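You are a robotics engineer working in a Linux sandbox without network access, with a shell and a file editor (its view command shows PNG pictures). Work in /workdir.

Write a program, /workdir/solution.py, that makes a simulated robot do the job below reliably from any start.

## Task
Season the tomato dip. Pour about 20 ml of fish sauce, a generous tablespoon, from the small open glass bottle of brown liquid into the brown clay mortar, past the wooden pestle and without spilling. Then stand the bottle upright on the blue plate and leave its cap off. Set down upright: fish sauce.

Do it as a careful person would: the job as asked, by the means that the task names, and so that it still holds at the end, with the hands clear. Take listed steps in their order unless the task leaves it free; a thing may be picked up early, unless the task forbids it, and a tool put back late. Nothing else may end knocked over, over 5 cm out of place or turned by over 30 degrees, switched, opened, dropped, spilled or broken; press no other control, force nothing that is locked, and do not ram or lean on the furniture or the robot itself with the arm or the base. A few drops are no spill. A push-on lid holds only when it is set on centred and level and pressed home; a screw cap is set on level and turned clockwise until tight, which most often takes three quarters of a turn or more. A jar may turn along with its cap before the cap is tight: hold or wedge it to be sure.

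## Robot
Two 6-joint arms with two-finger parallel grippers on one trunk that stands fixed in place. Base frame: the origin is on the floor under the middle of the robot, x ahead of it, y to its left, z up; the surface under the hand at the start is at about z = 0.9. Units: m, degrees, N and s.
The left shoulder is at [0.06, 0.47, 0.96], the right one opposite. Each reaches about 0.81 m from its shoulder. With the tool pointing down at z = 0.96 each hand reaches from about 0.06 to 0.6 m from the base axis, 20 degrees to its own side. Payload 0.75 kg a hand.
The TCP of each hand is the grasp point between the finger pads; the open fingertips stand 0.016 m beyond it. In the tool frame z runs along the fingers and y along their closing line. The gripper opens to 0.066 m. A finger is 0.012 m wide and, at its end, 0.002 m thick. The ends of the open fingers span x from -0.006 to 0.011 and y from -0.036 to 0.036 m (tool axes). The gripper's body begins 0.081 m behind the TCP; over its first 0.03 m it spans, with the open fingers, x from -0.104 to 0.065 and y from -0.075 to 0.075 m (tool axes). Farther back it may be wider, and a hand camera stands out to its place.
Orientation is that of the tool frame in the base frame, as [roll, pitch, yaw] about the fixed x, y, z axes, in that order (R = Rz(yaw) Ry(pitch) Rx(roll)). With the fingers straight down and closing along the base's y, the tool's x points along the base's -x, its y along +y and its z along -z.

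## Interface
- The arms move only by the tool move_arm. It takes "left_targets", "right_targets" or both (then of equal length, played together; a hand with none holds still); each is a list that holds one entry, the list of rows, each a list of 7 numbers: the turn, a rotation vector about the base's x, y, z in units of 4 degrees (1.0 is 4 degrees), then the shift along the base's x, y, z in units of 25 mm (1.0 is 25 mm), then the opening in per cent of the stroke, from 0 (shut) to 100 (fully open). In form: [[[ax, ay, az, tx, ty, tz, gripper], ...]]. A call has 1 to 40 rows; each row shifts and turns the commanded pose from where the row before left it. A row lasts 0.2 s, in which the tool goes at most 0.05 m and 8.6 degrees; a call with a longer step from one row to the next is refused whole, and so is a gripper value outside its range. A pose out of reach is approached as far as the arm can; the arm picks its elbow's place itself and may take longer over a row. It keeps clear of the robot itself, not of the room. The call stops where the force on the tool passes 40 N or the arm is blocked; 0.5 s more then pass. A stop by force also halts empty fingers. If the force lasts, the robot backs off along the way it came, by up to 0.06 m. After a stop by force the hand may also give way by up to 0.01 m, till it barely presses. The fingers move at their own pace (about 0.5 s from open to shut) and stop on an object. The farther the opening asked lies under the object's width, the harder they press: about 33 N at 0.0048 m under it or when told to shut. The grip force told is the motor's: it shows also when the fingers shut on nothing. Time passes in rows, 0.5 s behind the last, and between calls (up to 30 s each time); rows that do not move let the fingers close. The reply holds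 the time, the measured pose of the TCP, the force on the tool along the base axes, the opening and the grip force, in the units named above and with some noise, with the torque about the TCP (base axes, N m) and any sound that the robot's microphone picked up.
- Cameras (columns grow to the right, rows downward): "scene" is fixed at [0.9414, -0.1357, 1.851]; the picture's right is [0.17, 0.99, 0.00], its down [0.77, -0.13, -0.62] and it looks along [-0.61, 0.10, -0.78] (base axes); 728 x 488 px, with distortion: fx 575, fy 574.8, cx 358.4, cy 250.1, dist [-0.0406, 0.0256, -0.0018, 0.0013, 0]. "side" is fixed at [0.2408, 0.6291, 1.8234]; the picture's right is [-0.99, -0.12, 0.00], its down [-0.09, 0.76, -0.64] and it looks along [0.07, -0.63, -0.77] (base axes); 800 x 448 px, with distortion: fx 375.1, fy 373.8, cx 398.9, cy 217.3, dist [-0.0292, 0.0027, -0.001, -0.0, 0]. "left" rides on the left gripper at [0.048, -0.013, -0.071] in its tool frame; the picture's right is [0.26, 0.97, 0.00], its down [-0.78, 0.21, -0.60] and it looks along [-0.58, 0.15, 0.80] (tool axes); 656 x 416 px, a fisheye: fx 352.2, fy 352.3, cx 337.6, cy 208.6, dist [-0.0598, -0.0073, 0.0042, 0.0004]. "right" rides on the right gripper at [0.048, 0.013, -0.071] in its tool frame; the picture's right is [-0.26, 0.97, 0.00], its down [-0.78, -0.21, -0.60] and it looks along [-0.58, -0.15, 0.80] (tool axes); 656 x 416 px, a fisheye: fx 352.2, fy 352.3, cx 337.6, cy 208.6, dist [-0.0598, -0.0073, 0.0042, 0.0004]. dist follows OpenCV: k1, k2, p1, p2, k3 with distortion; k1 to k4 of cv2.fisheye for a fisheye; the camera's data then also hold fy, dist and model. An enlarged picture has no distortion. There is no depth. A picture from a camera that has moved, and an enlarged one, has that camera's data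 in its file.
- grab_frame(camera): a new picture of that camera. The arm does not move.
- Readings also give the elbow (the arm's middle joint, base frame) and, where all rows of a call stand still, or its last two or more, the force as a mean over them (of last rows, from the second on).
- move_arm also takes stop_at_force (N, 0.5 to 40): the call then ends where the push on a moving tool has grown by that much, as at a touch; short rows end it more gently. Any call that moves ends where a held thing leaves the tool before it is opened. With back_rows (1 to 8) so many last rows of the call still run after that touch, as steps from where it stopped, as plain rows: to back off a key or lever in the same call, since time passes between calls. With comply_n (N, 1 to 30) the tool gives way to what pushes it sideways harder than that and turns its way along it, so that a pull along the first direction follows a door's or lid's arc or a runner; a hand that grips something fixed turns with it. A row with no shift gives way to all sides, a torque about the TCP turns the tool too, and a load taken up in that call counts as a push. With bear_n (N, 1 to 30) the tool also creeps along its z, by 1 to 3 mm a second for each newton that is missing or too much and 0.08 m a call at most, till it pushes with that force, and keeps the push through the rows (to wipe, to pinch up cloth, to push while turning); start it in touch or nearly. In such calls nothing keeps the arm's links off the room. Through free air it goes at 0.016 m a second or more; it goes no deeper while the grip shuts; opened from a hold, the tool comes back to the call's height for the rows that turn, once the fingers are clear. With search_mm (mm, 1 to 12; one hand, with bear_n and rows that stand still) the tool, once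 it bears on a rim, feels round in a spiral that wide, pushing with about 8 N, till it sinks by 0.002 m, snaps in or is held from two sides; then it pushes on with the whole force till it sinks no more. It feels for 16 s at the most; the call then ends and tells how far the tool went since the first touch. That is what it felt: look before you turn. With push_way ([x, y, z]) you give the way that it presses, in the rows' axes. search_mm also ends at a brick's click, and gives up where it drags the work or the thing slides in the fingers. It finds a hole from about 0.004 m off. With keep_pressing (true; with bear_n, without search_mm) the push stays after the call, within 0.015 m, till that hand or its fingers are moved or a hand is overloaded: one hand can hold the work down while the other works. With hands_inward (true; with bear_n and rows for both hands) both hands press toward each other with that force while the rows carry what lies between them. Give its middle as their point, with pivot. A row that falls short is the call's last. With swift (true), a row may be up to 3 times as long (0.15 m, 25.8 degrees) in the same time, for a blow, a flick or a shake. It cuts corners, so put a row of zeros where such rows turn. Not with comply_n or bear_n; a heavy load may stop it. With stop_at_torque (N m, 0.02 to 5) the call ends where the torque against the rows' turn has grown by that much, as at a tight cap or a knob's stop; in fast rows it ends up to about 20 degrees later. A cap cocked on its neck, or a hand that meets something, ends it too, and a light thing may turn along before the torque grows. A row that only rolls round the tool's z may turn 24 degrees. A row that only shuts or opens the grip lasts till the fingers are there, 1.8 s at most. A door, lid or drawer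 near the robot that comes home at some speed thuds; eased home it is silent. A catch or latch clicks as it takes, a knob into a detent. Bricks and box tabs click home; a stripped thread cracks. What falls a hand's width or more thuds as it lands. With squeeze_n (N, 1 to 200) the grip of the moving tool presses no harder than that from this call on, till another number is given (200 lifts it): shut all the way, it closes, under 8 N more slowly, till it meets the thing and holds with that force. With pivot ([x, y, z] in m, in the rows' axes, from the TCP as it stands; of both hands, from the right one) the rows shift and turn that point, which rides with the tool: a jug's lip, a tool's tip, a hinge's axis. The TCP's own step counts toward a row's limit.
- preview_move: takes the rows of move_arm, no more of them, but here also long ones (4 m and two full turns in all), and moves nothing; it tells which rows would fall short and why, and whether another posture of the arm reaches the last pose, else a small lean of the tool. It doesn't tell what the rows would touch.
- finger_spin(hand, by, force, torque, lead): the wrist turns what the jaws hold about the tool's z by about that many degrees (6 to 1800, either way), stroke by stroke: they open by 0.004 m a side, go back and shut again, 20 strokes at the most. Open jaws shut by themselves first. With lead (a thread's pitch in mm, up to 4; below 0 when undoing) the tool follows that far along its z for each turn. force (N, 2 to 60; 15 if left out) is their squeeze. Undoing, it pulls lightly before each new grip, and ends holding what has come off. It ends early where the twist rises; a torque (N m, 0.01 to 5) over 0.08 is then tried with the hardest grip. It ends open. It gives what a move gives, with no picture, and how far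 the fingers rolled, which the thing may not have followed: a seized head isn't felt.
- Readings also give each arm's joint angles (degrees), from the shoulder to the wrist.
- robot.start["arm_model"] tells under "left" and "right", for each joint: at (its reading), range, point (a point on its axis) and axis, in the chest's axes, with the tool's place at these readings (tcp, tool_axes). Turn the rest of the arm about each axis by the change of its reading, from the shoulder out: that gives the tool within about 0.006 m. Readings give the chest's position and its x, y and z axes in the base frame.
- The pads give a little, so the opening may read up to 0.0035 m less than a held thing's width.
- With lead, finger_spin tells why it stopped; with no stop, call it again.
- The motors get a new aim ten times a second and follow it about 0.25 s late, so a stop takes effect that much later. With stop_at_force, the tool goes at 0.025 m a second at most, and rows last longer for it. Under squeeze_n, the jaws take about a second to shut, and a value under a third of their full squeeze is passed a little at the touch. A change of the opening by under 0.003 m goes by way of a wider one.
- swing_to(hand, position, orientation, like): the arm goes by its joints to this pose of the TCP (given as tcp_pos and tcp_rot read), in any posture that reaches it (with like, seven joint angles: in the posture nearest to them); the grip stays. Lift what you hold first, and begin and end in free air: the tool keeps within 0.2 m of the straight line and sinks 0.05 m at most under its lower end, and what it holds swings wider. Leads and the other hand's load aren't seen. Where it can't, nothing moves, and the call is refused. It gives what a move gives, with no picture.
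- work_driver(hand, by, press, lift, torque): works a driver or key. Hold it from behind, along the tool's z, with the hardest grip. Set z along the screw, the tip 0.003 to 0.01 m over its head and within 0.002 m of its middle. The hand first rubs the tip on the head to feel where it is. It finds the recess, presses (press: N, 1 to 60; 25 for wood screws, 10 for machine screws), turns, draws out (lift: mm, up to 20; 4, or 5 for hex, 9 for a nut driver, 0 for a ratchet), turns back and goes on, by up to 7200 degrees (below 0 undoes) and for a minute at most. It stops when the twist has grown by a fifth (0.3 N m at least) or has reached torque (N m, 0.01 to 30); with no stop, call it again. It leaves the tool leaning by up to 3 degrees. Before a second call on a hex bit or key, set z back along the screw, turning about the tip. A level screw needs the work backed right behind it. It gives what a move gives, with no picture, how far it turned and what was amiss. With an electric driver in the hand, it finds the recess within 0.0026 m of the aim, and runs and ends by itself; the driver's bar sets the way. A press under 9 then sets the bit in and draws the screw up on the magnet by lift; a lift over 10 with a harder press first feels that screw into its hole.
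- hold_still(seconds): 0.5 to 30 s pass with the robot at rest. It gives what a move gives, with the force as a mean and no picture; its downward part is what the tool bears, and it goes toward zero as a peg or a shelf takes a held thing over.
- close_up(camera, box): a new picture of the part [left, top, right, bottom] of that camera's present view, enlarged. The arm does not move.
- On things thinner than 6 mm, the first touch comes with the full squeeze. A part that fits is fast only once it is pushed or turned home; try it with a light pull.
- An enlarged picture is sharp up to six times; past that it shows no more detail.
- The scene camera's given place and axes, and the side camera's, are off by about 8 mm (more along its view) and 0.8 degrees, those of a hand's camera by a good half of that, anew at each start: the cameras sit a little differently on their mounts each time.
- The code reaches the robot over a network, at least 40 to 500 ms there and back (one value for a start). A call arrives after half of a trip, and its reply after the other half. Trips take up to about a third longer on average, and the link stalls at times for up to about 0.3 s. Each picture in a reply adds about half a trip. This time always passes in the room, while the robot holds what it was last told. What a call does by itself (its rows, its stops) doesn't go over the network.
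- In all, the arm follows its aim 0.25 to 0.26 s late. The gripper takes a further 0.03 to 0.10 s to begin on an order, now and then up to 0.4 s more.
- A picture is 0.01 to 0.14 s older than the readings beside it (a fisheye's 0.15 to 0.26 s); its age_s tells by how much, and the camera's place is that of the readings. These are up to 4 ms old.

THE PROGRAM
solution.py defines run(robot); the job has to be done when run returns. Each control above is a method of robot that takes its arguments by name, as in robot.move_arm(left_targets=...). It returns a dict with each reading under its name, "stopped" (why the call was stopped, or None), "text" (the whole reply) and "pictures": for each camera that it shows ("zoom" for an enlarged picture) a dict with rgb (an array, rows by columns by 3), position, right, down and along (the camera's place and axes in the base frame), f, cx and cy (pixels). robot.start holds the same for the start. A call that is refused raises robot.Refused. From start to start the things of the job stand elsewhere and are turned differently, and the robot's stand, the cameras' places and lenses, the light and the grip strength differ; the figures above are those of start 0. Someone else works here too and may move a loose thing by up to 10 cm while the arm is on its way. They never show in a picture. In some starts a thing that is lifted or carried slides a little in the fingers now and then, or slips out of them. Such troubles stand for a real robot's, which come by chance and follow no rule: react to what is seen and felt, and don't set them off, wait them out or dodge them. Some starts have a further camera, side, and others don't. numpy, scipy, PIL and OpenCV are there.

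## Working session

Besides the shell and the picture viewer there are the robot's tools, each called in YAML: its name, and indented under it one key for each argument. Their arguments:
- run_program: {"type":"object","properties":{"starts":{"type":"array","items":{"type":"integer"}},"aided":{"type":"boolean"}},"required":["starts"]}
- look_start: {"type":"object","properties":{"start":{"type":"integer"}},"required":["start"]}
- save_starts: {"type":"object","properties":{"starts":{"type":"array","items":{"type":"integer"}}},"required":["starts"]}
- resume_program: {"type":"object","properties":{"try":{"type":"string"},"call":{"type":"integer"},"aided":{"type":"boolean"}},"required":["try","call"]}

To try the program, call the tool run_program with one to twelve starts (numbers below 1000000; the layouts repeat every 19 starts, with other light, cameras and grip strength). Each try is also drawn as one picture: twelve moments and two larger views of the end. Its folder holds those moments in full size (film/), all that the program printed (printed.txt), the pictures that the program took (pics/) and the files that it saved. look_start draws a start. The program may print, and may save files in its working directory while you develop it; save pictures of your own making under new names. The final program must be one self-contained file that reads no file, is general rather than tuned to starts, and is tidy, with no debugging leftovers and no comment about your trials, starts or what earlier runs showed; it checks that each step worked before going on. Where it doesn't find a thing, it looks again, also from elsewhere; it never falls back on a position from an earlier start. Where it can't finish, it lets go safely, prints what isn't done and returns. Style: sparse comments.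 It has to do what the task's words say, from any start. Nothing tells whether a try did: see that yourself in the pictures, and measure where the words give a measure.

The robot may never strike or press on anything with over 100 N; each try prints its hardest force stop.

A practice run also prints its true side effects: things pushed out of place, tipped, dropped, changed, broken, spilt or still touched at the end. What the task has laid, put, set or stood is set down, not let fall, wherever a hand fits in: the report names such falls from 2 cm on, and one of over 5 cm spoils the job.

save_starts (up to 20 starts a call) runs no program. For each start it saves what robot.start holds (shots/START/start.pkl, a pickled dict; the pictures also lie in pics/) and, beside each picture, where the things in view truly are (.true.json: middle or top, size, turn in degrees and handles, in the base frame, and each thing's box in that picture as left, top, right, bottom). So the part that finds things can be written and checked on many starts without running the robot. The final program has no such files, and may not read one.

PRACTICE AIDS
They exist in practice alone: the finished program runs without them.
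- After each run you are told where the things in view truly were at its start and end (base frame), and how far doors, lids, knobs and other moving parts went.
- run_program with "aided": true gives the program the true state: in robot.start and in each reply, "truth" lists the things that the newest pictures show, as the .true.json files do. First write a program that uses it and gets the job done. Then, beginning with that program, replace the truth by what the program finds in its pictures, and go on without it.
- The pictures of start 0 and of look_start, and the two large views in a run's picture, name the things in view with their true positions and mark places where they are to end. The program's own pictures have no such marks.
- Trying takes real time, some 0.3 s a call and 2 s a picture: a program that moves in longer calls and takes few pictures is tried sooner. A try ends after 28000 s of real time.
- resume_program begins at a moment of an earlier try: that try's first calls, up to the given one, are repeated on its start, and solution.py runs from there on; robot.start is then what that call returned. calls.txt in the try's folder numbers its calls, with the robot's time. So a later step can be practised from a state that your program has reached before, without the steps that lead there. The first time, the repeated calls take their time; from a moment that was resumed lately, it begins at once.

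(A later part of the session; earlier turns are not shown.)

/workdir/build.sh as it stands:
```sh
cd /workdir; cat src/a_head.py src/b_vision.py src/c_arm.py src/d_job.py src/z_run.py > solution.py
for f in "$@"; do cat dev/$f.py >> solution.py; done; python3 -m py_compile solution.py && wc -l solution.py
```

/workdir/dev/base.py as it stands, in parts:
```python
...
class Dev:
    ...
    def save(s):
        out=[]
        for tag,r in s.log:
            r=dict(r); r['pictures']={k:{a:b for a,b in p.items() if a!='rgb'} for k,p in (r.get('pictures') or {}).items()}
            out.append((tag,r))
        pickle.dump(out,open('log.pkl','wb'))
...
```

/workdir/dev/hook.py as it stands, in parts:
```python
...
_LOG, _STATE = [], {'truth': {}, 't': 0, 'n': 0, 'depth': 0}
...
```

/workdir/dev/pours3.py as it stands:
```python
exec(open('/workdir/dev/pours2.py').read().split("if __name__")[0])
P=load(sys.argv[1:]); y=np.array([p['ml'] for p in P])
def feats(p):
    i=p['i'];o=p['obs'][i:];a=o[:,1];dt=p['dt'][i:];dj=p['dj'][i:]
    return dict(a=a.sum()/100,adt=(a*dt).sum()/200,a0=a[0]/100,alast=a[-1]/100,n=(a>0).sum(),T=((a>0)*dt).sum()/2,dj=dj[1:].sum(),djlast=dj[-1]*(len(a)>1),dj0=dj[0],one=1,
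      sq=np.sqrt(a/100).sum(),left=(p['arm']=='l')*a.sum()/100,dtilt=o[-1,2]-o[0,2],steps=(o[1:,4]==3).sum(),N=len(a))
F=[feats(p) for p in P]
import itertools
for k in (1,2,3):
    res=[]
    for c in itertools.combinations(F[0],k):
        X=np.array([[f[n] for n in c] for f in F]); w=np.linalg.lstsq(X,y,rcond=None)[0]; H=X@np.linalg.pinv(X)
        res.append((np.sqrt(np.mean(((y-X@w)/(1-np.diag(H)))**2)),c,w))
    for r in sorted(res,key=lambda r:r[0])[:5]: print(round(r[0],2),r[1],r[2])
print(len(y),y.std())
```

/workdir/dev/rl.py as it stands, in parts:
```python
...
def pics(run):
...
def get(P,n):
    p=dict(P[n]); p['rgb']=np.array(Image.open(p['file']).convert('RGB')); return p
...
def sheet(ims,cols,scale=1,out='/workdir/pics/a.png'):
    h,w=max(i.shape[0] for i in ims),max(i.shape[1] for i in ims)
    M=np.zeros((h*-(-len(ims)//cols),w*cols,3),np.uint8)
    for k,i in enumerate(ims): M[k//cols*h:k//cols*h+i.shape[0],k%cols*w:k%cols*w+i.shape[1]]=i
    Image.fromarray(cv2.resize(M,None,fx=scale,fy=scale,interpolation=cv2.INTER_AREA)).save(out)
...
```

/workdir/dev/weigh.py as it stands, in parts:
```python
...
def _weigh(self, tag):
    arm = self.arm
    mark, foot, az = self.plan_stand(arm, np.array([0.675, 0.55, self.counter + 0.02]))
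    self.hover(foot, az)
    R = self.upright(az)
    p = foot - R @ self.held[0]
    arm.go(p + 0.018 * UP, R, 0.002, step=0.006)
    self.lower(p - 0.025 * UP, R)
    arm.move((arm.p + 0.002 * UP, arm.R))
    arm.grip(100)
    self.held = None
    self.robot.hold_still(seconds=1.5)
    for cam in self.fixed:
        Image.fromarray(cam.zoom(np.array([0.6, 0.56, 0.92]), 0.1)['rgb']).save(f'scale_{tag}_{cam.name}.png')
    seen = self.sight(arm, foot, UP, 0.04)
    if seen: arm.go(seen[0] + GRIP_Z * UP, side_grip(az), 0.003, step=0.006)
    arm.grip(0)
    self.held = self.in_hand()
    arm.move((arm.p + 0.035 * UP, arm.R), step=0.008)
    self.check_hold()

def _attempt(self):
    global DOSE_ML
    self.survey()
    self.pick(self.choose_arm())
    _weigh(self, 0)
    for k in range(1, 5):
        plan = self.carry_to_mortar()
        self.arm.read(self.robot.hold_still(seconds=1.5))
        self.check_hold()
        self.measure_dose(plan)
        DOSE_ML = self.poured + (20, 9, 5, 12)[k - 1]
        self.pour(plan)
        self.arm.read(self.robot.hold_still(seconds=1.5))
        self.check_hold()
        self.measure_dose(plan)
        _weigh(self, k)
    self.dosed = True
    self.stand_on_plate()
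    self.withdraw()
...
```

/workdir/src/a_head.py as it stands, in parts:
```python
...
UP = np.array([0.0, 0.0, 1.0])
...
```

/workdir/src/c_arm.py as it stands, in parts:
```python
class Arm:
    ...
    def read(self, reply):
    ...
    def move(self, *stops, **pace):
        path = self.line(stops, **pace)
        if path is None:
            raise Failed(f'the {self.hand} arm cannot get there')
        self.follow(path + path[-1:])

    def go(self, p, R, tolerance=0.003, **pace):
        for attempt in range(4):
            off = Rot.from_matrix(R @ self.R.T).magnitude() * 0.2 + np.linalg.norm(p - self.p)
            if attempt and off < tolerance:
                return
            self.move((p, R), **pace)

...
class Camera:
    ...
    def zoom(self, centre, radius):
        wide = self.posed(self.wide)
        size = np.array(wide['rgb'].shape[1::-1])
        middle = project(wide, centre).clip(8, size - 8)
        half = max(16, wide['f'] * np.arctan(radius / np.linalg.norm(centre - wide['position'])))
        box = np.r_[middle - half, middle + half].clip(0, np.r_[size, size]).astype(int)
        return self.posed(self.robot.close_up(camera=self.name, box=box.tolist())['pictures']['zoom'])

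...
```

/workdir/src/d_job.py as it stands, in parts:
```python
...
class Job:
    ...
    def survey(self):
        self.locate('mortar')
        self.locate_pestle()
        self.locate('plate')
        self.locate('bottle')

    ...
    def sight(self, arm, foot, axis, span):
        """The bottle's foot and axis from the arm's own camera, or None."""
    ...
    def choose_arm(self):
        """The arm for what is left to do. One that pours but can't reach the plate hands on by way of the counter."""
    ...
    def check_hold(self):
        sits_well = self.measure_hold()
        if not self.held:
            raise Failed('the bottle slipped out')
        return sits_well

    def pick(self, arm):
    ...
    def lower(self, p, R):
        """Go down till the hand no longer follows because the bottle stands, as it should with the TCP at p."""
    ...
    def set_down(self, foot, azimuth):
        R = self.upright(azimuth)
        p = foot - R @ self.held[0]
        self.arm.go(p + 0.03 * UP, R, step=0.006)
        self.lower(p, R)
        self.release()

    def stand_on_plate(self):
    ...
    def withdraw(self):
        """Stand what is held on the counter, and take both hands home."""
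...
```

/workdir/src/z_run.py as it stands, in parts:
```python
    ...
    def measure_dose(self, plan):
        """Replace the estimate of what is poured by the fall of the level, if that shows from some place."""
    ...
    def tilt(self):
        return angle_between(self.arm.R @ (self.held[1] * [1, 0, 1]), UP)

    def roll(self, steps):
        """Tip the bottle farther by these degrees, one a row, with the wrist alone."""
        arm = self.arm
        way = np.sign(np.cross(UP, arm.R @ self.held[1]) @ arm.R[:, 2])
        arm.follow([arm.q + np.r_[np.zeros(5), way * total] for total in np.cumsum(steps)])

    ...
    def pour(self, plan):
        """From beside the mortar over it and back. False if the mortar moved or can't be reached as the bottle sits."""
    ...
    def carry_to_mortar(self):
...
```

run_program:
  starts: [49,46,41,50,52,53,54,55,56,58]
  aided: true

```text
start 49: the program ran to its end; ended at 222 s after 151 calls; force stops 0; side effects: none; picture: runs/016_start49/film.png
truly, at the start (base frame, m): fish sauce bottle middle [0.434, -0.093, 0.986], turned -60.0 degrees; clay mortar middle [0.47, -0.25, 0.981], turned -90.0 degrees; dinner plate middle [0.361, 0.16, 0.912], turned 8.0 degrees; spring onion slice middle [0.428, -0.27, 0.946], turned -126.0 degrees; spring onion slice middle [0.451, -0.27, 0.951], turned 153.0 degrees; spring onion slice middle [0.44, -0.263, 0.945], turned -137.0 degrees; spring onion slice middle [0.428, -0.248, 0.95], turned -135.0 degrees; roasted garlic clove middle [0.424, -0.249, 0.944], turned -108.0 degrees; roasted shallot piece middle [0.455, -0.275, 0.937], turned -6.0 degrees; roasted shallot piece middle [0.423, -0.232, 0.953], turned -108.0 degrees; roasted shallot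 piece middle [0.435, -0.253, 0.937], turned -31.0 degrees; spring onion slice middle [0.436, -0.236, 0.948], turned -168.0 degrees; spring onion slice middle [0.478, -0.272, 0.938], turned -105.0 degrees; roasted garlic clove middle [0.444, -0.24, 0.939], turned -131.0 degrees; wooden pestle middle [0.529, -0.223, 1.058], turned -168.0 degrees; roasted shallot piece middle [0.435, -0.217, 0.951], turned 48.0 degrees
truly, at the end (base frame, m): fish sauce bottle middle [0.352, 0.161, 0.993], turned -15.0 degrees; clay mortar middle [0.47, -0.25, 0.981], turned -90.0 degrees; dinner plate middle [0.361, 0.16, 0.912], turned 8.0 degrees; spring onion slice middle [0.454, -0.273, 0.949], turned 139.0 degrees; spring onion slice middle [0.441, -0.265, 0.945], turned -142.0 degrees; roasted garlic clove middle [0.425, -0.248, 0.943], turned -107.0 degrees; roasted shallot piece middle [0.456, -0.275, 0.935], turned -9.0 degrees; roasted shallot piece middle [0.423, -0.233, 0.952], turned -103.0 degrees; spring onion slice middle [0.436, -0.237, 0.948], turned -178.0 degrees; spring onion slice middle [0.475, -0.268, 0.936], turned -93.0 degrees; wooden pestle middle [0.529, -0.223, 1.057], turned -167.0 degrees; roasted shallot piece middle [0.435, -0.218, 0.951], turned 47.0 degrees; roasted shallot piece middle [0.496, -0.276, 0.935], turned -5.0 degrees; roasted shallot piece middle [0.448, -0.218, 0.943], turned 55.0 degrees; kitchen scale tare button middle [0.584, 0.31, 0.919], slid to -0.0 (shut 0.0, open 0.002); top drawer middle [0.497, -0.45, 0.779], slid to 0.0 (shut 0.0, open 0.475)
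truly, parts that move: kitchen scale tare button slides from 0 (shut) to 2 (open) mm: -0 at the start, -0 to -0 on the way, -0 at the end; top drawer slides from 0 (shut) to 475 (open) mm: 0 at the start, 0 to 0 on the way, 0 at the end
Poured 18.8 ml; the bottle stands on the plate.
END 151 218.5 cpu 9.274516076

start 46: the program ran to its end; ended at 172 s after 177 calls; force stops 0; side effects: none; picture: runs/016_start46/film.png
truly, at the start (base frame, m): fish sauce bottle middle [0.436, 0.123, 0.986], turned 170.0 degrees; clay mortar middle [0.47, -0.05, 0.981], turned -90.0 degrees; dinner plate middle [0.41, 0.32, 0.912], turned -90.0 degrees; kitchen scale tare button middle [0.584, 0.51, 0.919], slid to -0.0 (shut 0.0, open 0.002); tongs middle [0.686, 0.435, 0.915], turned 2.0 degrees
truly, at the end (base frame, m): fish sauce bottle middle [0.407, 0.323, 0.993], turned -159.0 degrees; clay mortar middle [0.47, -0.05, 0.981], turned -90.0 degrees; dinner plate middle [0.41, 0.32, 0.912], turned -90.0 degrees; kitchen scale tare button middle [0.584, 0.51, 0.919], slid to -0.0 (shut 0.0, open 0.002); tongs middle [0.686, 0.435, 0.915], turned 2.0 degrees; kitchen scale middle [0.67, 0.565, 0.909], turned -90.0 degrees
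truly, parts that move: kitchen scale tare button slides from 0 (shut) to 2 (open) mm: -0 at the start, -0 to -0 on the way, -0 at the end
Poured 19.2 ml; the bottle stands on the plate.
END 177 171.4 cpu 9.967401013

start 41: the program ran to its end; ended at 723 s after 495 calls; force stops 0; side effects: none; picture: runs/016_start41/film.png
truly, at the start (base frame, m): fish sauce bottle middle [0.404, -0.055, 0.986], turned -98.0 degrees; clay mortar middle [0.47, -0.25, 0.981], turned -90.0 degrees; dinner plate middle [0.364, 0.166, 0.912], turned -98.0 degrees; spring onion slice middle [0.451, -0.27, 0.951], turned 153.0 degrees; wooden pestle middle [0.529, -0.223, 1.058], turned -168.0 degrees; kitchen scale tare button middle [0.584, 0.31, 0.919], slid to -0.0 (shut 0.0, open 0.002); top drawer middle [0.497, -0.45, 0.779], slid to 0.0 (shut 0.0, open 0.475)
truly, at the end (base frame, m): fish sauce bottle middle [0.368, 0.163, 0.993], turned -65.0 degrees; clay mortar middle [0.47, -0.25, 0.981], turned -90.0 degrees; dinner plate middle [0.364, 0.166, 0.912], turned -98.0 degrees; wooden pestle middle [0.529, -0.223, 1.056], turned -168.0 degrees; kitchen scale tare button middle [0.584, 0.31, 0.919], slid to -0.0 (shut 0.0, open 0.002); top drawer middle [0.497, -0.45, 0.779], slid to 0.0 (shut 0.0, open 0.475)
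truly, parts that move: kitchen scale tare button slides from 0 (shut) to 2 (open) mm: -0 at the start, -0 to -0 on the way, -0 at the end; top drawer slides from 0 (shut) to 475 (open) mm: 0 at the start, 0 to 0 on the way, 0 at the end
Trouble: the bottle slid in the fingers.
Trouble: the bottle slid in the fingers.
Poured 20.0 ml; the bottle stands on the plate.
END 495 721.5 cpu 29.087935993

start 50: the program ran to its end; ended at 239 s after 227 calls; force stops 0; side effects: none; picture: runs/016_start50/film.png
truly, at the start (base frame, m): fish sauce bottle middle [0.479, -0.13, 0.986], turned -9.0 degrees; clay mortar middle [0.52, -0.3, 0.981], turned -90.0 degrees; dinner plate middle [0.43, 0.092, 0.912], turned -3.0 degrees; spring onion slice middle [0.478, -0.32, 0.946], turned -126.0 degrees; roasted chilli middle [0.481, -0.317, 0.939], turned -50.0 degrees; spring onion slice middle [0.478, -0.298, 0.95], turned -135.0 degrees; roasted garlic clove middle [0.474, -0.299, 0.944], turned -108.0 degrees; spring onion slice middle [0.49, -0.313, 0.945], turned -137.0 degrees; spring onion slice middle [0.501, -0.32, 0.951], turned 153.0 degrees; roasted shallot piece middle [0.473, -0.282, 0.953], turned -108.0 degrees; roasted shallot piece middle [0.485, -0.303, 0.937], turned -31.0 degrees; spring onion slice middle [0.486, -0.286, 0.948], turned -168.0 degrees; roasted chilli middle [0.501, -0.31, 0.932], turned -61.0 degrees; roasted shallot piece middle [0.485, -0.267, 0.951], turned 48.0 degrees; wooden pestle middle [0.579, -0.273, 1.058], turned -168.0 degrees
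truly, at the end (base frame, m): fish sauce bottle middle [0.435, 0.096, 0.993], turned 22.0 degrees; clay mortar middle [0.52, -0.3, 0.981], turned -90.0 degrees; dinner plate middle [0.43, 0.092, 0.912], turned -3.0 degrees; spring onion slice middle [0.48, -0.321, 0.945], turned -140.0 degrees; spring onion slice middle [0.503, -0.322, 0.95], turned 142.0 degrees; roasted garlic clove middle [0.476, -0.297, 0.943], turned -114.0 degrees; roasted shallot piece middle [0.475, -0.283, 0.949], turned -118.0 degrees; spring onion slice middle [0.486, -0.288, 0.947], turned 166.0 degrees; roasted shallot piece middle [0.487, -0.304, 0.934], turned -33.0 degrees; roasted shallot piece middle [0.486, -0.266, 0.95], turned 49.0 degrees; wooden pestle middle [0.579, -0.273, 1.057], turned -168.0 degrees; top drawer middle [0.547, -0.5, 0.779], slid to 0.0 (shut 0.0, open 0.475)
truly, parts that move: kitchen scale tare button slides from 0 (shut) to 2 (open) mm: -0 at the start, -0 to -0 on the way, -0 at the end; top drawer slides from 0 (shut) to 475 (open) mm: 0 at the start, 0 to 0 on the way, 0 at the end
Poured 18.6 ml; the bottle stands on the plate.
END 227 238.1 cpu 12.167361495

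start 52: the program ran to its end; ended at 314 s after 258 calls; force stops 0; side effects: none; picture: runs/016_start52/film.png
truly, at the start (base frame, m): fish sauce bottle middle [0.473, -0.122, 0.986], turned 100.0 degrees; clay mortar middle [0.47, -0.3, 0.981], turned -90.0 degrees; dinner plate middle [0.41, 0.07, 0.912], turned -90.0 degrees; spring onion slice middle [0.428, -0.32, 0.946], turned -126.0 degrees; roasted shallot piece middle [0.44, -0.334, 0.939], turned -49.0 degrees; spring onion slice middle [0.451, -0.32, 0.951], turned 153.0 degrees; roasted chilli middle [0.431, -0.317, 0.939], turned -50.0 degrees; spring onion slice middle [0.428, -0.298, 0.95], turned -135.0 degrees; spring onion slice middle [0.44, -0.313, 0.945], turned -137.0 degrees; roasted garlic clove middle [0.424, -0.299, 0.944], turned -108.0 degrees; roasted shallot piece middle [0.423, -0.282, 0.953], turned -108.0 degrees; roasted shallot piece middle [0.455, -0.325, 0.937], turned -6.0 degrees; roasted shallot piece middle [0.435, -0.303, 0.937], turned -31.0 degrees; spring onion slice middle [0.436, -0.286, 0.948], turned -168.0 degrees; wooden pestle middle [0.529, -0.273, 1.058], turned -168.0 degrees; roasted garlic clove middle [0.444, -0.29, 0.939], turned -131.0 degrees
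truly, at the end (base frame, m): fish sauce bottle middle [0.413, 0.068, 0.993], turned 141.0 degrees; clay mortar middle [0.47, -0.3, 0.981], turned -90.0 degrees; dinner plate middle [0.41, 0.07, 0.912], turned -90.0 degrees; spring onion slice middle [0.43, -0.321, 0.945], turned -132.0 degrees; roasted shallot piece middle [0.441, -0.335, 0.939], turned -49.0 degrees; spring onion slice middle [0.452, -0.321, 0.95], turned 150.0 degrees; roasted chilli middle [0.432, -0.317, 0.938], turned -51.0 degrees; spring onion slice middle [0.442, -0.313, 0.942], turned -146.0 degrees; roasted garlic clove middle [0.425, -0.299, 0.942], turned -112.0 degrees; spring onion slice middle [0.433, -0.299, 0.944], turned -125.0 degrees; roasted shallot piece middle [0.424, -0.283, 0.951], turned -107.0 degrees; roasted shallot piece middle [0.456, -0.325, 0.936], turned -5.0 degrees; spring onion slice middle [0.436, -0.289, 0.948], turned -175.0 degrees; roasted shallot piece middle [0.437, -0.304, 0.934], turned -34.0 degrees; roasted garlic clove middle [0.443, -0.29, 0.939], turned -123.0 degrees; wooden pestle middle [0.529, -0.273, 1.057], turned -168.0 degrees
truly, parts that move: kitchen scale tare button slides from 0 (shut) to 2 (open) mm: -0 at the start, -0 to -0 on the way, -0 at the end
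Poured 19.0 ml; the bottle stands on the plate.
END 258 313.2 cpu 14.140901786

start 53: the program ran to its end; ended at 193 s after 188 calls; force stops 0; side effects: none; picture: runs/016_start53/film.png
truly, at the start (base frame, m): fish sauce bottle middle [0.461, -0.076, 0.986], turned 98.0 degrees; clay mortar middle [0.47, -0.25, 0.981], turned -90.0 degrees; dinner plate middle [0.41, 0.12, 0.912], turned -90.0 degrees; spring onion slice middle [0.451, -0.27, 0.951], turned 153.0 degrees; spring onion slice middle [0.44, -0.263, 0.945], turned -137.0 degrees; spring onion slice middle [0.428, -0.248, 0.95], turned -135.0 degrees; roasted garlic clove middle [0.424, -0.249, 0.944], turned -108.0 degrees; roasted shallot piece middle [0.455, -0.275, 0.937], turned -6.0 degrees; roasted shallot piece middle [0.423, -0.232, 0.953], turned -108.0 degrees; roasted shallot piece middle [0.435, -0.253, 0.937], turned -31.0 degrees; spring onion slice middle [0.436, -0.236, 0.948], turned -168.0 degrees; spring onion slice middle [0.478, -0.272, 0.938], turned -105.0 degrees; roasted garlic clove middle [0.432, -0.235, 0.937], turned -59.0 degrees; roasted garlic clove middle [0.444, -0.24, 0.939], turned -131.0 degrees; wooden pestle middle [0.529, -0.223, 1.058], turned -168.0 degrees; roasted shallot piece middle [0.435, -0.217, 0.951], turned 48.0 degrees
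truly, at the end (base frame, m): fish sauce bottle middle [0.413, 0.12, 0.993], turned 137.0 degrees; clay mortar middle [0.47, -0.25, 0.981], turned -90.0 degrees; dinner plate middle [0.41, 0.12, 0.912], turned -90.0 degrees; spring onion slice middle [0.452, -0.271, 0.95], turned 148.0 degrees; spring onion slice middle [0.445, -0.262, 0.941], turned -146.0 degrees; roasted garlic clove middle [0.425, -0.248, 0.943], turned -98.0 degrees; spring onion slice middle [0.439, -0.251, 0.941], turned -85.0 degrees; roasted shallot piece middle [0.423, -0.233, 0.952], turned -104.0 degrees; spring onion slice middle [0.436, -0.237, 0.948], turned -180.0 degrees; spring onion slice middle [0.476, -0.269, 0.937], turned -104.0 degrees; wooden pestle middle [0.529, -0.223, 1.057], turned -168.0 degrees; roasted shallot piece middle [0.435, -0.218, 0.95], turned 47.0 degrees; roasted shallot piece middle [0.448, -0.218, 0.943], turned 55.0 degrees; kitchen scale tare button middle [0.584, 0.31, 0.919], slid to -0.0 (shut 0.0, open 0.002); top drawer middle [0.497, -0.45, 0.779], slid to 0.0 (shut 0.0, open 0.475)
truly, parts that move: kitchen scale tare button slides from 0 (shut) to 2 (open) mm: -0 at the start, -0 to -0 on the way, -0 at the end; top drawer slides from 0 (shut) to 475 (open) mm: 0 at the start, 0 to 0 on the way, 0 at the end
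Poured 21.4 ml; the bottle stands on the plate.
END 188 192.5 cpu 10.872451089

start 54: the program ran to its end; ended at 578 s after 459 calls; force stops 0; side effects: none; picture: runs/016_start54/film.png
truly, at the start (base frame, m): fish sauce bottle middle [0.45, -0.091, 0.986], turned -126.0 degrees; clay mortar middle [0.47, -0.25, 0.981], turned -90.0 degrees; dinner plate middle [0.366, 0.171, 0.912], turned -172.0 degrees; spring onion slice middle [0.428, -0.27, 0.946], turned -126.0 degrees; roasted shallot piece middle [0.423, -0.232, 0.953], turned -108.0 degrees; spring onion slice middle [0.436, -0.236, 0.948], turned -168.0 degrees; wooden pestle middle [0.529, -0.223, 1.058], turned -168.0 degrees; kitchen scale tare button middle [0.584, 0.31, 0.919], slid to -0.0 (shut 0.0, open 0.002); top drawer middle [0.497, -0.45, 0.779], slid to 0.0 (shut 0.0, open 0.475)
truly, at the end (base frame, m): fish sauce bottle middle [0.359, 0.163, 0.993], turned -83.0 degrees; clay mortar middle [0.47, -0.25, 0.981], turned -90.0 degrees; dinner plate middle [0.366, 0.171, 0.912], turned -172.0 degrees; spring onion slice middle [0.431, -0.272, 0.944], turned -137.0 degrees; wooden pestle middle [0.529, -0.223, 1.056], turned -168.0 degrees; kitchen scale tare button middle [0.584, 0.31, 0.919], slid to -0.0 (shut 0.0, open 0.002); top drawer middle [0.497, -0.45, 0.779], slid to 0.0 (shut 0.0, open 0.475)
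truly, parts that move: kitchen scale tare button slides from 0 (shut) to 2 (open) mm: -0 at the start, -0 to -0 on the way, -0 at the end; top drawer slides from 0 (shut) to 475 (open) mm: 0 at the start, 0 to 0 on the way, 0 at the end
Trouble: the bottle slid in the fingers.
Poured 20.4 ml; the bottle stands on the plate.
END 459 577.2 cpu 25.660188402

start 55: the program ran to its end; ended at 616 s after 440 calls; force stops 0; side effects: none; picture: runs/016_start55/film.png
truly, at the start (base frame, m): fish sauce bottle middle [0.422, -0.069, 0.986], turned 64.0 degrees; clay mortar middle [0.52, -0.25, 0.981], turned -90.0 degrees; dinner plate middle [0.46, 0.12, 0.912], turned -90.0 degrees; wooden pestle middle [0.579, -0.223, 1.058], turned -168.0 degrees
truly, at the end (base frame, m): fish sauce bottle middle [0.457, 0.117, 0.993], turned 49.0 degrees; clay mortar middle [0.52, -0.25, 0.981], turned -90.0 degrees; dinner plate middle [0.46, 0.12, 0.912], turned -90.0 degrees; wooden pestle middle [0.579, -0.223, 1.057], turned -168.0 degrees; kitchen scale tare button middle [0.634, 0.31, 0.919], slid to -0.0 (shut 0.0, open 0.002); top drawer middle [0.547, -0.45, 0.779], slid to 0.0 (shut 0.0, open 0.475)
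truly, parts that move: top drawer slides from 0 (shut) to 475 (open) mm: 0 at the start, 0 to 0 on the way, 0 at the end; kitchen scale tare button slides from 0 (shut) to 2 (open) mm: -0 at the start, -0 to -0 on the way, -0 at the end
Trouble: the bottle slid in the fingers.
The level does not show; going by the drops seen.
Trouble: the bottle slid in the fingers.
Poured 18.2 ml; the bottle stands on the plate.
END 440 614.7 cpu 27.092108674

start 56: the program ran to its end; ended at 443 s after 384 calls; force stops 0; side effects: none; picture: runs/016_start56/film.png
truly, at the start (base frame, m): fish sauce bottle middle [0.457, -0.078, 0.986], turned 158.0 degrees; clay mortar middle [0.52, -0.25, 0.981], turned -90.0 degrees; dinner plate middle [0.414, 0.135, 0.912], turned -91.0 degrees; spring onion slice middle [0.478, -0.27, 0.946], turned -126.0 degrees; roasted chilli middle [0.481, -0.267, 0.939], turned -50.0 degrees; spring onion slice middle [0.501, -0.27, 0.951], turned 153.0 degrees; spring onion slice middle [0.49, -0.263, 0.945], turned -137.0 degrees; spring onion slice middle [0.478, -0.248, 0.95], turned -135.0 degrees; roasted garlic clove middle [0.474, -0.249, 0.944], turned -108.0 degrees; roasted shallot piece middle [0.473, -0.232, 0.953], turned -108.0 degrees; roasted shallot piece middle [0.505, -0.275, 0.937], turned -6.0 degrees; roasted shallot piece middle [0.485, -0.253, 0.937], turned -31.0 degrees; spring onion slice middle [0.486, -0.236, 0.948], turned -168.0 degrees; roasted garlic clove middle [0.482, -0.235, 0.937], turned -59.0 degrees; roasted garlic clove middle [0.494, -0.24, 0.939], turned -131.0 degrees; spring onion slice middle [0.528, -0.272, 0.938], turned -105.0 degrees
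truly, at the end (base frame, m): fish sauce bottle middle [0.413, 0.135, 0.993], turned -167.0 degrees; clay mortar middle [0.52, -0.25, 0.981], turned -90.0 degrees; dinner plate middle [0.414, 0.135, 0.912], turned -91.0 degrees; spring onion slice middle [0.481, -0.272, 0.945], turned -135.0 degrees; spring onion slice middle [0.502, -0.272, 0.95], turned 148.0 degrees; spring onion slice middle [0.492, -0.264, 0.943], turned -146.0 degrees; roasted garlic clove middle [0.478, -0.25, 0.944], turned -54.0 degrees; roasted shallot piece middle [0.506, -0.276, 0.936], turned -4.0 degrees; roasted shallot piece middle [0.473, -0.234, 0.95], turned -106.0 degrees; spring onion slice middle [0.485, -0.241, 0.947], turned 172.0 degrees; roasted shallot piece middle [0.484, -0.219, 0.95], turned 45.0 degrees; wooden pestle middle [0.579, -0.223, 1.056], turned -168.0 degrees; roasted shallot piece middle [0.497, -0.218, 0.943], turned 51.0 degrees; kitchen scale tare button middle [0.634, 0.31, 0.919], slid to -0.0 (shut 0.0, open 0.002); top drawer middle [0.547, -0.45, 0.779], slid to 0.0 (shut 0.0, open 0.475)
truly, parts that move: kitchen scale tare button slides from 0 (shut) to 2 (open) mm: -0 at the start, -0 to -0 on the way, -0 at the end; top drawer slides from 0 (shut) to 475 (open) mm: 0 at the start, 0 to 0 on the way, 0 at the end
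Poured 22.8 ml; the bottle stands on the plate.
END 384 442.3 cpu 19.491681114

start 58: the program ran to its end; ended at 330 s after 221 calls; force stops 0; side effects: none; picture: runs/016_start58/film.png
truly, at the start (base frame, m): fish sauce bottle middle [0.512, -0.01, 0.986], turned -101.0 degrees; clay mortar middle [0.52, -0.2, 0.981], turned -90.0 degrees; dinner plate middle [0.428, 0.234, 0.912], turned -3.0 degrees; spring onion slice middle [0.478, -0.22, 0.946], turned -126.0 degrees; roasted chilli middle [0.481, -0.217, 0.939], turned -50.0 degrees; spring onion slice middle [0.501, -0.22, 0.951], turned 153.0 degrees; spring onion slice middle [0.49, -0.213, 0.945], turned -137.0 degrees; spring onion slice middle [0.478, -0.198, 0.95], turned -135.0 degrees; roasted garlic clove middle [0.474, -0.199, 0.944], turned -108.0 degrees; roasted shallot piece middle [0.505, -0.225, 0.937], turned -6.0 degrees; roasted shallot piece middle [0.485, -0.203, 0.937], turned -31.0 degrees; roasted shallot piece middle [0.473, -0.182, 0.953], turned -108.0 degrees; spring onion slice middle [0.486, -0.186, 0.948], turned -168.0 degrees; roasted chilli middle [0.501, -0.21, 0.932], turned -61.0 degrees; roasted shallot piece middle [0.485, -0.167, 0.951], turned 48.0 degrees; wooden pestle middle [0.579, -0.173, 1.058], turned -168.0 degrees
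truly, at the end (base frame, m): fish sauce bottle middle [0.414, 0.208, 0.993], turned -44.0 degrees; clay mortar middle [0.52, -0.2, 0.981], turned -90.0 degrees; dinner plate middle [0.428, 0.234, 0.912], turned -3.0 degrees; spring onion slice middle [0.48, -0.221, 0.945], turned -132.0 degrees; spring onion slice middle [0.502, -0.222, 0.95], turned 147.0 degrees; roasted garlic clove middle [0.476, -0.198, 0.942], turned -102.0 degrees; roasted shallot piece middle [0.473, -0.183, 0.95], turned -105.0 degrees; spring onion slice middle [0.486, -0.187, 0.947], turned 174.0 degrees; roasted shallot piece middle [0.486, -0.169, 0.948], turned 41.0 degrees; wooden pestle middle [0.579, -0.173, 1.057], turned -168.0 degrees; kitchen scale tare button middle [0.634, 0.36, 0.919], slid to -0.0 (shut 0.0, open 0.002)
truly, parts that move: kitchen scale tare button slides from 0 (shut) to 2 (open) mm: -0 at the start, -0 to -0 on the way, -0 at the end
Poured 18.6 ml; the bottle stands on the plate.
END 221 326.0 cpu 12.204762514
```

```bash
cd /workdir; python3 dev/sm.py 016 | cut -c1-1100; python3 dev/pours3.py 016 | head -11
```

```text
016_start41: right again#16 hold#34(69/0/1) hold#40(154/12/3)! =0.0  «Trouble: the bottle slid in the fingers.»hold#53(158/12/3)! low0 right hold#101(69/-1/1) =2.2 hold#114(74/-1/2) [7@85.2: 203 79 85 121 0 @85.4] est12.0 hold#154(77/-2/4) =7.6 hold#159(83/-2/7)! [7@85.8: 113 0 331 @86.8] est16.5 =15.0  «Trouble: the bottle slid in the fingers.»low0 right hold#252(94/18/12)! low13 hold#286(89/16/10)! low12 hold#323(68/1/1) =15.2 [1@85.3: 85 44 0 @85.3] est17.8 =17.0 [5@85.3: 131 @85.3] est19.6 hold#381(71/1/1) =17.8 [3@84.2: 234 @84.2] est22.5 =17.2 hold#407(75/1/2) [9@86.5: 161 @86.5] est20.4 =18.0 [5@86.1: 202 @86.1] est22.0 =20.0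 hold#477(80/0/4)! low6 
016_start46: left again#15 hold#37(69/0/1) =0.0 [9@85.4: 76 21 54 92 57 171 61 27 62 @86.5] est12.4 =14.0 [7@87.1: 47 292 @87.8] est20.8 =19.2 low-3 
016_start49: right hold#30(69/0/0) =0.0 [5@84.0: 8 70 125 0 374 @85.1] est11.5 =8.4 [7@85.6: 61 133 268 @85.9] est17.6 =18.8 low-5 
016_start50: right hold#34(69/1/1) =0.0 [7@85.3: 29 95 117 124 163 213 @86.0] est14.8 =7.4 [8@87.0: 303 @87.0] est13.5 =12.0 [5@87.1: 85 194 @87.1] est17.6 =14.4 [5@87.2: 35 400 @87.6] est23.1 =18.6 low-4 
016_start52: right hold#33(69/1/0) =0.0 [2@82.8: 21 0 0 70 145 @85.0] est4.7 =3.0 [4@84.8: 174 70 115 151 @85.4] est13.2 =6.4 [6@85.4: 226 334 @85.4] est17.6 =12.4 [5@85.4: 47 209 @85.9] est17.5 =15.6 [4@85.9: 227 @85.9] est20.1 =16.4 [6@86.4: 112 @86.4] est18.6 =19.0 low-3 
016_start53: right hold#28(69/0/0) =0.0 [8@85.1: 170 80 0 205 400 @86.2] est17.1 =9.2 [4@85.6: 84 70 210 @86.0] est16.5 =11.6 ~[7@87.5: 193 195 @87.5] est19.4 =21.4 low-5 
016_start54: right hold#29(92/17/12)! low13 hold#67(68/0/0) hold#76(69/-3/0) =0.0 hold#82(71/-5/1) [5@84.6: 136 77 0 176 167 133 @85.1] est13.8 =10.8 hold#124(74/-5/0) [2@83.3: 115 0 0 0 @84.7] est13.1 =11.2 hold#151(78/-6/1) [11@86.5: 107 0 0 0 92 48 141 @87.3] est19.0 =16.4 [6@87.2: 80 48 0 @87.3] est19.0 hold#249(87/-6/4)! =17.6  «Trouble: the bottle slid in the fingers.»low-0 right hold#303(68/1/0) =15.8 [4@86.4: 37 0 @86.6] est16.5 hold#340(70/-4/1) =17.0 [3@85.7: 65 0 @85.8] est18.3 =17.0 [6@85.8: 175 @85.8] est20.5 hold#395(76/-5/3) =18.0 [7@86.6: 85 @86.6] est19.7 =20.4 low6 
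016_start55: right again#17 hold#38(69/1/0) =0.0 [6@85.5: 136 143 0 0 0 138 75 137 @87.2] est12.6 hold#99(76/2/2) =16.2 hold#104(92/1/7)! [2@85.5: 36 0 @85.7] est16.9 hold#120(97/1/9)! =16.6  «Trouble: the bottle slid in the fingers.»low-2 right hold#182(101/-2/1)! low-2 hold#212(92/-2/0)! low-1 hold#248(68/0/1) hold#254(150/-18/1)! NOLEVEL#257 NOLEVEL#260 NOLEVEL#263 NOLEVEL#266  «The level does not show; going by the drops seen.»=16.6  «Trouble: the bottle slid in the fingers.»low-2 right hold#320(68/0/0) =15.8 hold#332(77/-2/4) [8@86.3: 100 0 @86.3] est17.8 =17.2 [7@86.4: 83 0 @86.4] est18.9 =18.2 hold#416(81/-3/6)! low-6 
016_start56: right again#19 hold#44(69/0/0) =0.0 [6@84.8: 44 257 239 @85.6] est10.8 =6.4 [6@86.3: 224 187 @86.4] est14.6 =9.6 [4@85.4: 33 136 146 @86.1] est15.9 =11.4 [6@86.0: 111 106 133 @86.0] est18.4 =13.8 [1@83.9: 25 0 0 0 @85.1] est14.3 =13.4 [8@86.7: 79 38 0 @86.7] est15.7 =16.4 [5@86.7: 189 @86.7] est20.2 =17.2 [5@86.4: 142 @86.4] est20.0 =17.8 [7@87.3: 377 @87.3] est25.3 =22.8 low4 
016_start58: right hold#35(71/-1/1) =0.0 [6@85.4: 213 107 0 180 41 0 @86.0] est10.8 =9.8 [4@86.0: 218 116 @86.0] est16.5 =12.4 [6@86.6: 200 @86.6] est16.4 =14.4 [7@87.3: 162 @87.3] est17.6 =18.6 low-2 
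2.23 ('sq',) [1.684]
2.32 ('a',) [1.356]
2.43 ('adt',) [1.427]
2.45 ('T',) [1.966]
2.52 ('n',) [1.765]
2.19 ('a', 'T') [0.817 0.862]
2.22 ('sq', 'left') [1.641 0.363]
2.22 ('one', 'sq') [-0.848  1.92 ]
2.23 ('adt', 'sq') [0.528 1.109]
2.24 ('adt', 'n') [0.806 0.873]
2.1 ('a', 'T', 'one') [ 0.97   1.096 -1.332]
```

```bash
cd /workdir; grep -n "stream\|trickle" runs/016_start53/trace.txt | awk '$6>0 || /trickle/' | cut -c1-60; grep "stream" runs/016_start56/trace.txt | awk '{print}' | cut -c1-50 | awk -F'->' '$2+0>0' | head -8; cat dev/t14.py
```

```text
81:[ 83  73.8] trickle () -> None est 17.1
107:[106 100.9] stream () -> 1.6827 tilt 85.57 TRUE [0.443, 
110:[109 101.9] stream () -> 1.3997 tilt 85.57 TRUE [0.443, 
113:[112 103.5] stream () -> 4.1937 tilt 86.05 TRUE [0.443, 
115:[113 106.3] trickle () -> None est 16.5
150:[146 137.6] stream () -> 3.8674 tilt 87.45 TRUE [0.444, 
153:[149 138.6] stream () -> 3.8989 tilt 87.45 TRUE [0.444, 
155:[150 141.5] trickle () -> None est 19.4
[ 80  82.8] stream () -> 0.8894 tilt 84.85 TRUE [0
[ 83  84.6] stream () -> 5.1383 tilt 85.61 TRUE [0
[ 86  86.0] stream () -> 4.7768 tilt 85.61 TRUE [0
[117 122.6] stream () -> 4.4867 tilt 86.34 TRUE [0
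[120 124.0] stream () -> 3.7419 tilt 86.37 TRUE [0
[147 159.4] stream () -> 0.6671 tilt 85.44 TRUE [0
[150 161.2] stream () -> 2.7156 tilt 86.11 TRUE [0
[153 162.6] stream () -> 2.9229 tilt 86.11 TRUE [0
exec(open('/workdir/dev/rl.py').read().split("if __name__")[0])
ims=[]
for a in sys.argv[2:]:
  run,ns=a.split(':'); P=pics(run)
  for n in map(int,ns.split(',')):
    A,B=get(P,n-1),get(P,n)
    a_,b_=(cv2.GaussianBlur(p['rgb'].astype(np.float32),(0,0),1.5) for p in(A,B))
    g=[cv2.cvtColor(p['rgb'],cv2.COLOR_RGB2GRAY).astype(np.float32) for p in(A,B)]
    print(run,n,np.round(cv2.phaseCorrelate(*g)[0],2),[P[k]['age_s'] for k in(n-1,n)])
    im=B['rgb'].copy(); cv2.putText(im,f'{run}:{n}',(4,24),0,.9,(255,0,255),2)
    ims+=[im,np.clip(128+4*(a_-b_),0,255).astype(np.uint8)]
sheet(ims,6,float(sys.argv[1]))
```

```bash
cd /workdir; cat > dev/t15.py <<'EOF'
exec(open('/workdir/dev/rl.py').read().split("if __name__")[0])
ims=[]
for a in sys.argv[2:]:
  run,ns=a.split(':'); P=pics(run)
  for n in map(int,ns.split(',')):
    for k in (n-1,n):
      im=get(P,k)['rgb'].copy(); cv2.putText(im,f'{run[9:]}:{k}',(4,30),0,1.1,(255,0,255),2); ims.append(im)
sheet(ims,4,float(sys.argv[1]))
EOF
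python3 dev/t15.py .5 016_start53:109,112,146,149 016_start56:117,120
```

```text
(no output)
```

View /workdir/pics/a.png

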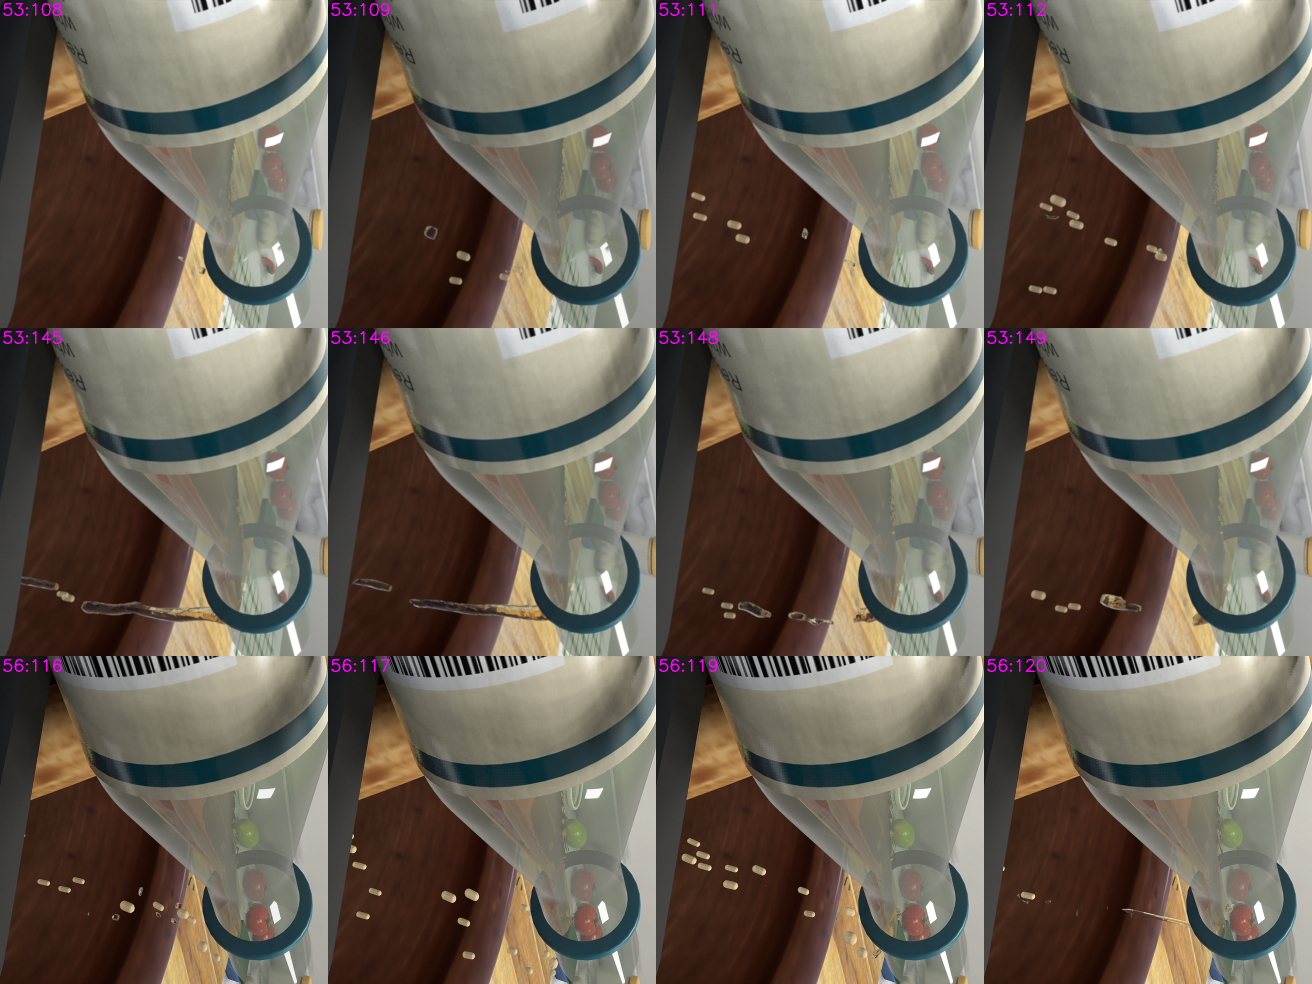

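```bash
cd /workdir; python3 - <<'EOF'
s=open('/workdir/dev/weigh.py').read()
s=s[:s.index('def _attempt')]
s=s.replace("""    arm.go(p + 0.018 * UP, R, 0.002, step=0.006)
    self.lower(p - 0.025 * UP, R)
    arm.move((arm.p + 0.002 * UP, arm.R))
""","""    arm.go(p + 0.03 * UP, R, step=0.006)
    self.lower(p, R)
""").replace("    seen = self.sight(","    Image.fromarray(self.eyes[arm].zoom(foot + 0.03 * UP, 0.05)['rgb']).save(f'scale_{tag}_hand.png')\n    seen = self.sight(")
s+='''
def _to(goal):
    def trickle(self):
        rest = max(84, self.last_tilt or 0) - 1 - self.tilt()
        self.roll([*np.diff(rest * (1 - np.cos(np.linspace(0, np.pi, 3 + int(rest)))) / 2), 0, 0])
        for _ in range(40):
            self.robot.grab_frame(camera='scene')
            t = _STATE['truth'][_B]
            print('[tilt]', round(self.tilt(), 2), t['tilt'], t['foot_top_z'])
            if self.tilt() > goal or goal < 92 and t['tilt'] >= 90: break
            self.roll([0.1] * 5 + [0] * 10 if goal < 92 else [0.1] * 20)
        self.robot.hold_still(seconds=25)
        self.last_tilt = self.tilt()
        self.roll([-4] * int((self.tilt() - 66) / 4) + [0] * 6)
    return trickle

def _attempt(self):
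    self.survey()
    self.pick(self.choose_arm())
    for k, goal in enumerate((91.9, 94.5, 108)):
        plan = self.carry_to_mortar()
        self.arm.read(self.robot.hold_still(seconds=1.5))
        self.check_hold()
        if k == 0: self.measure_dose(plan)
        Job.trickle = _to(goal)
        self.pour(plan)
        self.arm.read(self.robot.hold_still(seconds=1.5))
        self.check_hold()
        if k == 0: self.measure_dose(plan)
        _weigh(self, k)
    self.dosed = True
    self.stand_on_plate()
    self.withdraw()
Job.attempt = _attempt
'''
open('/workdir/dev/weigh2.py','w').write(s)
EOF
sh build.sh hook weigh2
```

```text
1255 solution.py
```

run_program:
  starts: [63]
  aided: true

```text
start 63: the program ran to its end; ended at 540 s after 291 calls; force stops 0; side effects: none; picture: runs/017_start63/film.png
truly, at the start (base frame, m): fish sauce bottle middle [0.46, 0.129, 0.986], turned 72.0 degrees; clay mortar middle [0.47, -0.05, 0.981], turned -90.0 degrees; dinner plate middle [0.41, 0.32, 0.912], turned -90.0 degrees; kitchen scale tare button middle [0.584, 0.51, 0.919], slid to -0.0 (shut 0.0, open 0.002)
truly, at the end (base frame, m): fish sauce bottle middle [0.419, 0.317, 0.993], turned 109.0 degrees; clay mortar middle [0.47, -0.05, 0.981], turned -90.0 degrees; dinner plate middle [0.41, 0.32, 0.912], turned -90.0 degrees; kitchen scale tare button middle [0.584, 0.51, 0.919], slid to -0.0 (shut 0.0, open 0.002); tongs middle [0.686, 0.435, 0.915], turned 2.0 degrees; kitchen scale middle [0.67, 0.565, 0.909], turned -90.0 degrees
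truly, parts that move: kitchen scale tare button slides from 0 (shut) to 2 (open) mm: -0 at the start, -0 to -0 on the way, -0 at the end; dial turns from 0 (shut) to 355 (open) degrees: 0 at the start, 0 to 0 on the way, 0 at the end
Poured 55.4 ml; the bottle stands on the plate.
END 291 540.2 cpu 13.218489739
```

```bash
cd /workdir; grep "\[tilt\]" runs/017_start63/trace.txt | tr '\n' ' ' | sed 's/\[tilt\]/|/g' | cut -c1-1200; echo; grep read_level runs/017_start63/trace.txt | cut -c1-60; python3 - <<'EOF'
from PIL import Image
W=Image.new('RGB',(400*3,400*2))
for r,c in enumerate(('side','hand')):
    for k in range(3):
        W.paste(Image.open(f'/workdir/runs/017_start63/scale_{k}_{c}.png').resize((400,400)),(400*k,400*r))
W.save('/workdir/pics/a.png')
EOF
```

```text
| 81.11 81 [1.09, 1.181] | 81.74 82 [1.09, 1.18] | 81.93 82 [1.091, 1.179] | 82.62 83 [1.092, 1.179] | 83.0 83 [1.093, 1.178] | 83.29 83 [1.092, 1.177] | 83.76 84 [1.091, 1.175] | 84.36 85 [1.092, 1.174] | 84.9 85 [1.093, 1.174] | 85.47 86 [1.094, 1.173] | 85.84 86 [1.094, 1.172] | 86.32 87 [1.095, 1.171] | 86.79 87 [1.096, 1.171] | 87.17 87 [1.096, 1.17] | 87.65 88 [1.097, 1.169] | 88.12 88 [1.097, 1.169] | 88.62 89 [1.098, 1.168] | 89.1 89 [1.099, 1.167] | 89.48 90 [1.099, 1.166] | 86.49 86 [1.097, 1.173] | 87.92 88 [1.099, 1.172] | 89.7 90 [1.101, 1.169] | 91.35 91 [1.1, 1.17] | 92.97 93 [1.098, 1.173] | 94.69 95 [1.095, 1.176] | 90.97 91 [1.093, 1.163] | 93.07 94 [1.089, 1.167] | 94.53 95 [1.087, 1.169] | 96.53 97 [1.085, 1.173] | 97.81 98 [1.083, 1.175] | 99.3 100 [1.081, 1.178] | 101.09 102 [1.078, 1.181] | 102.55 103 [1.076, 1.183] | 103.98 105 [1.074, 1.185] | 105.77 107 [1.071, 1.187] | 107.52 109 [1.069, 1.19] | 108.98 110 [1.066, 1.192] 

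[ 44  43.4] read_level () -> 0.0690 [0.3056 0.3889 0.9643] T
[ 96 163.3] read_level () -> 0.0413 [0.3056 0.4167 0.9286] T
```

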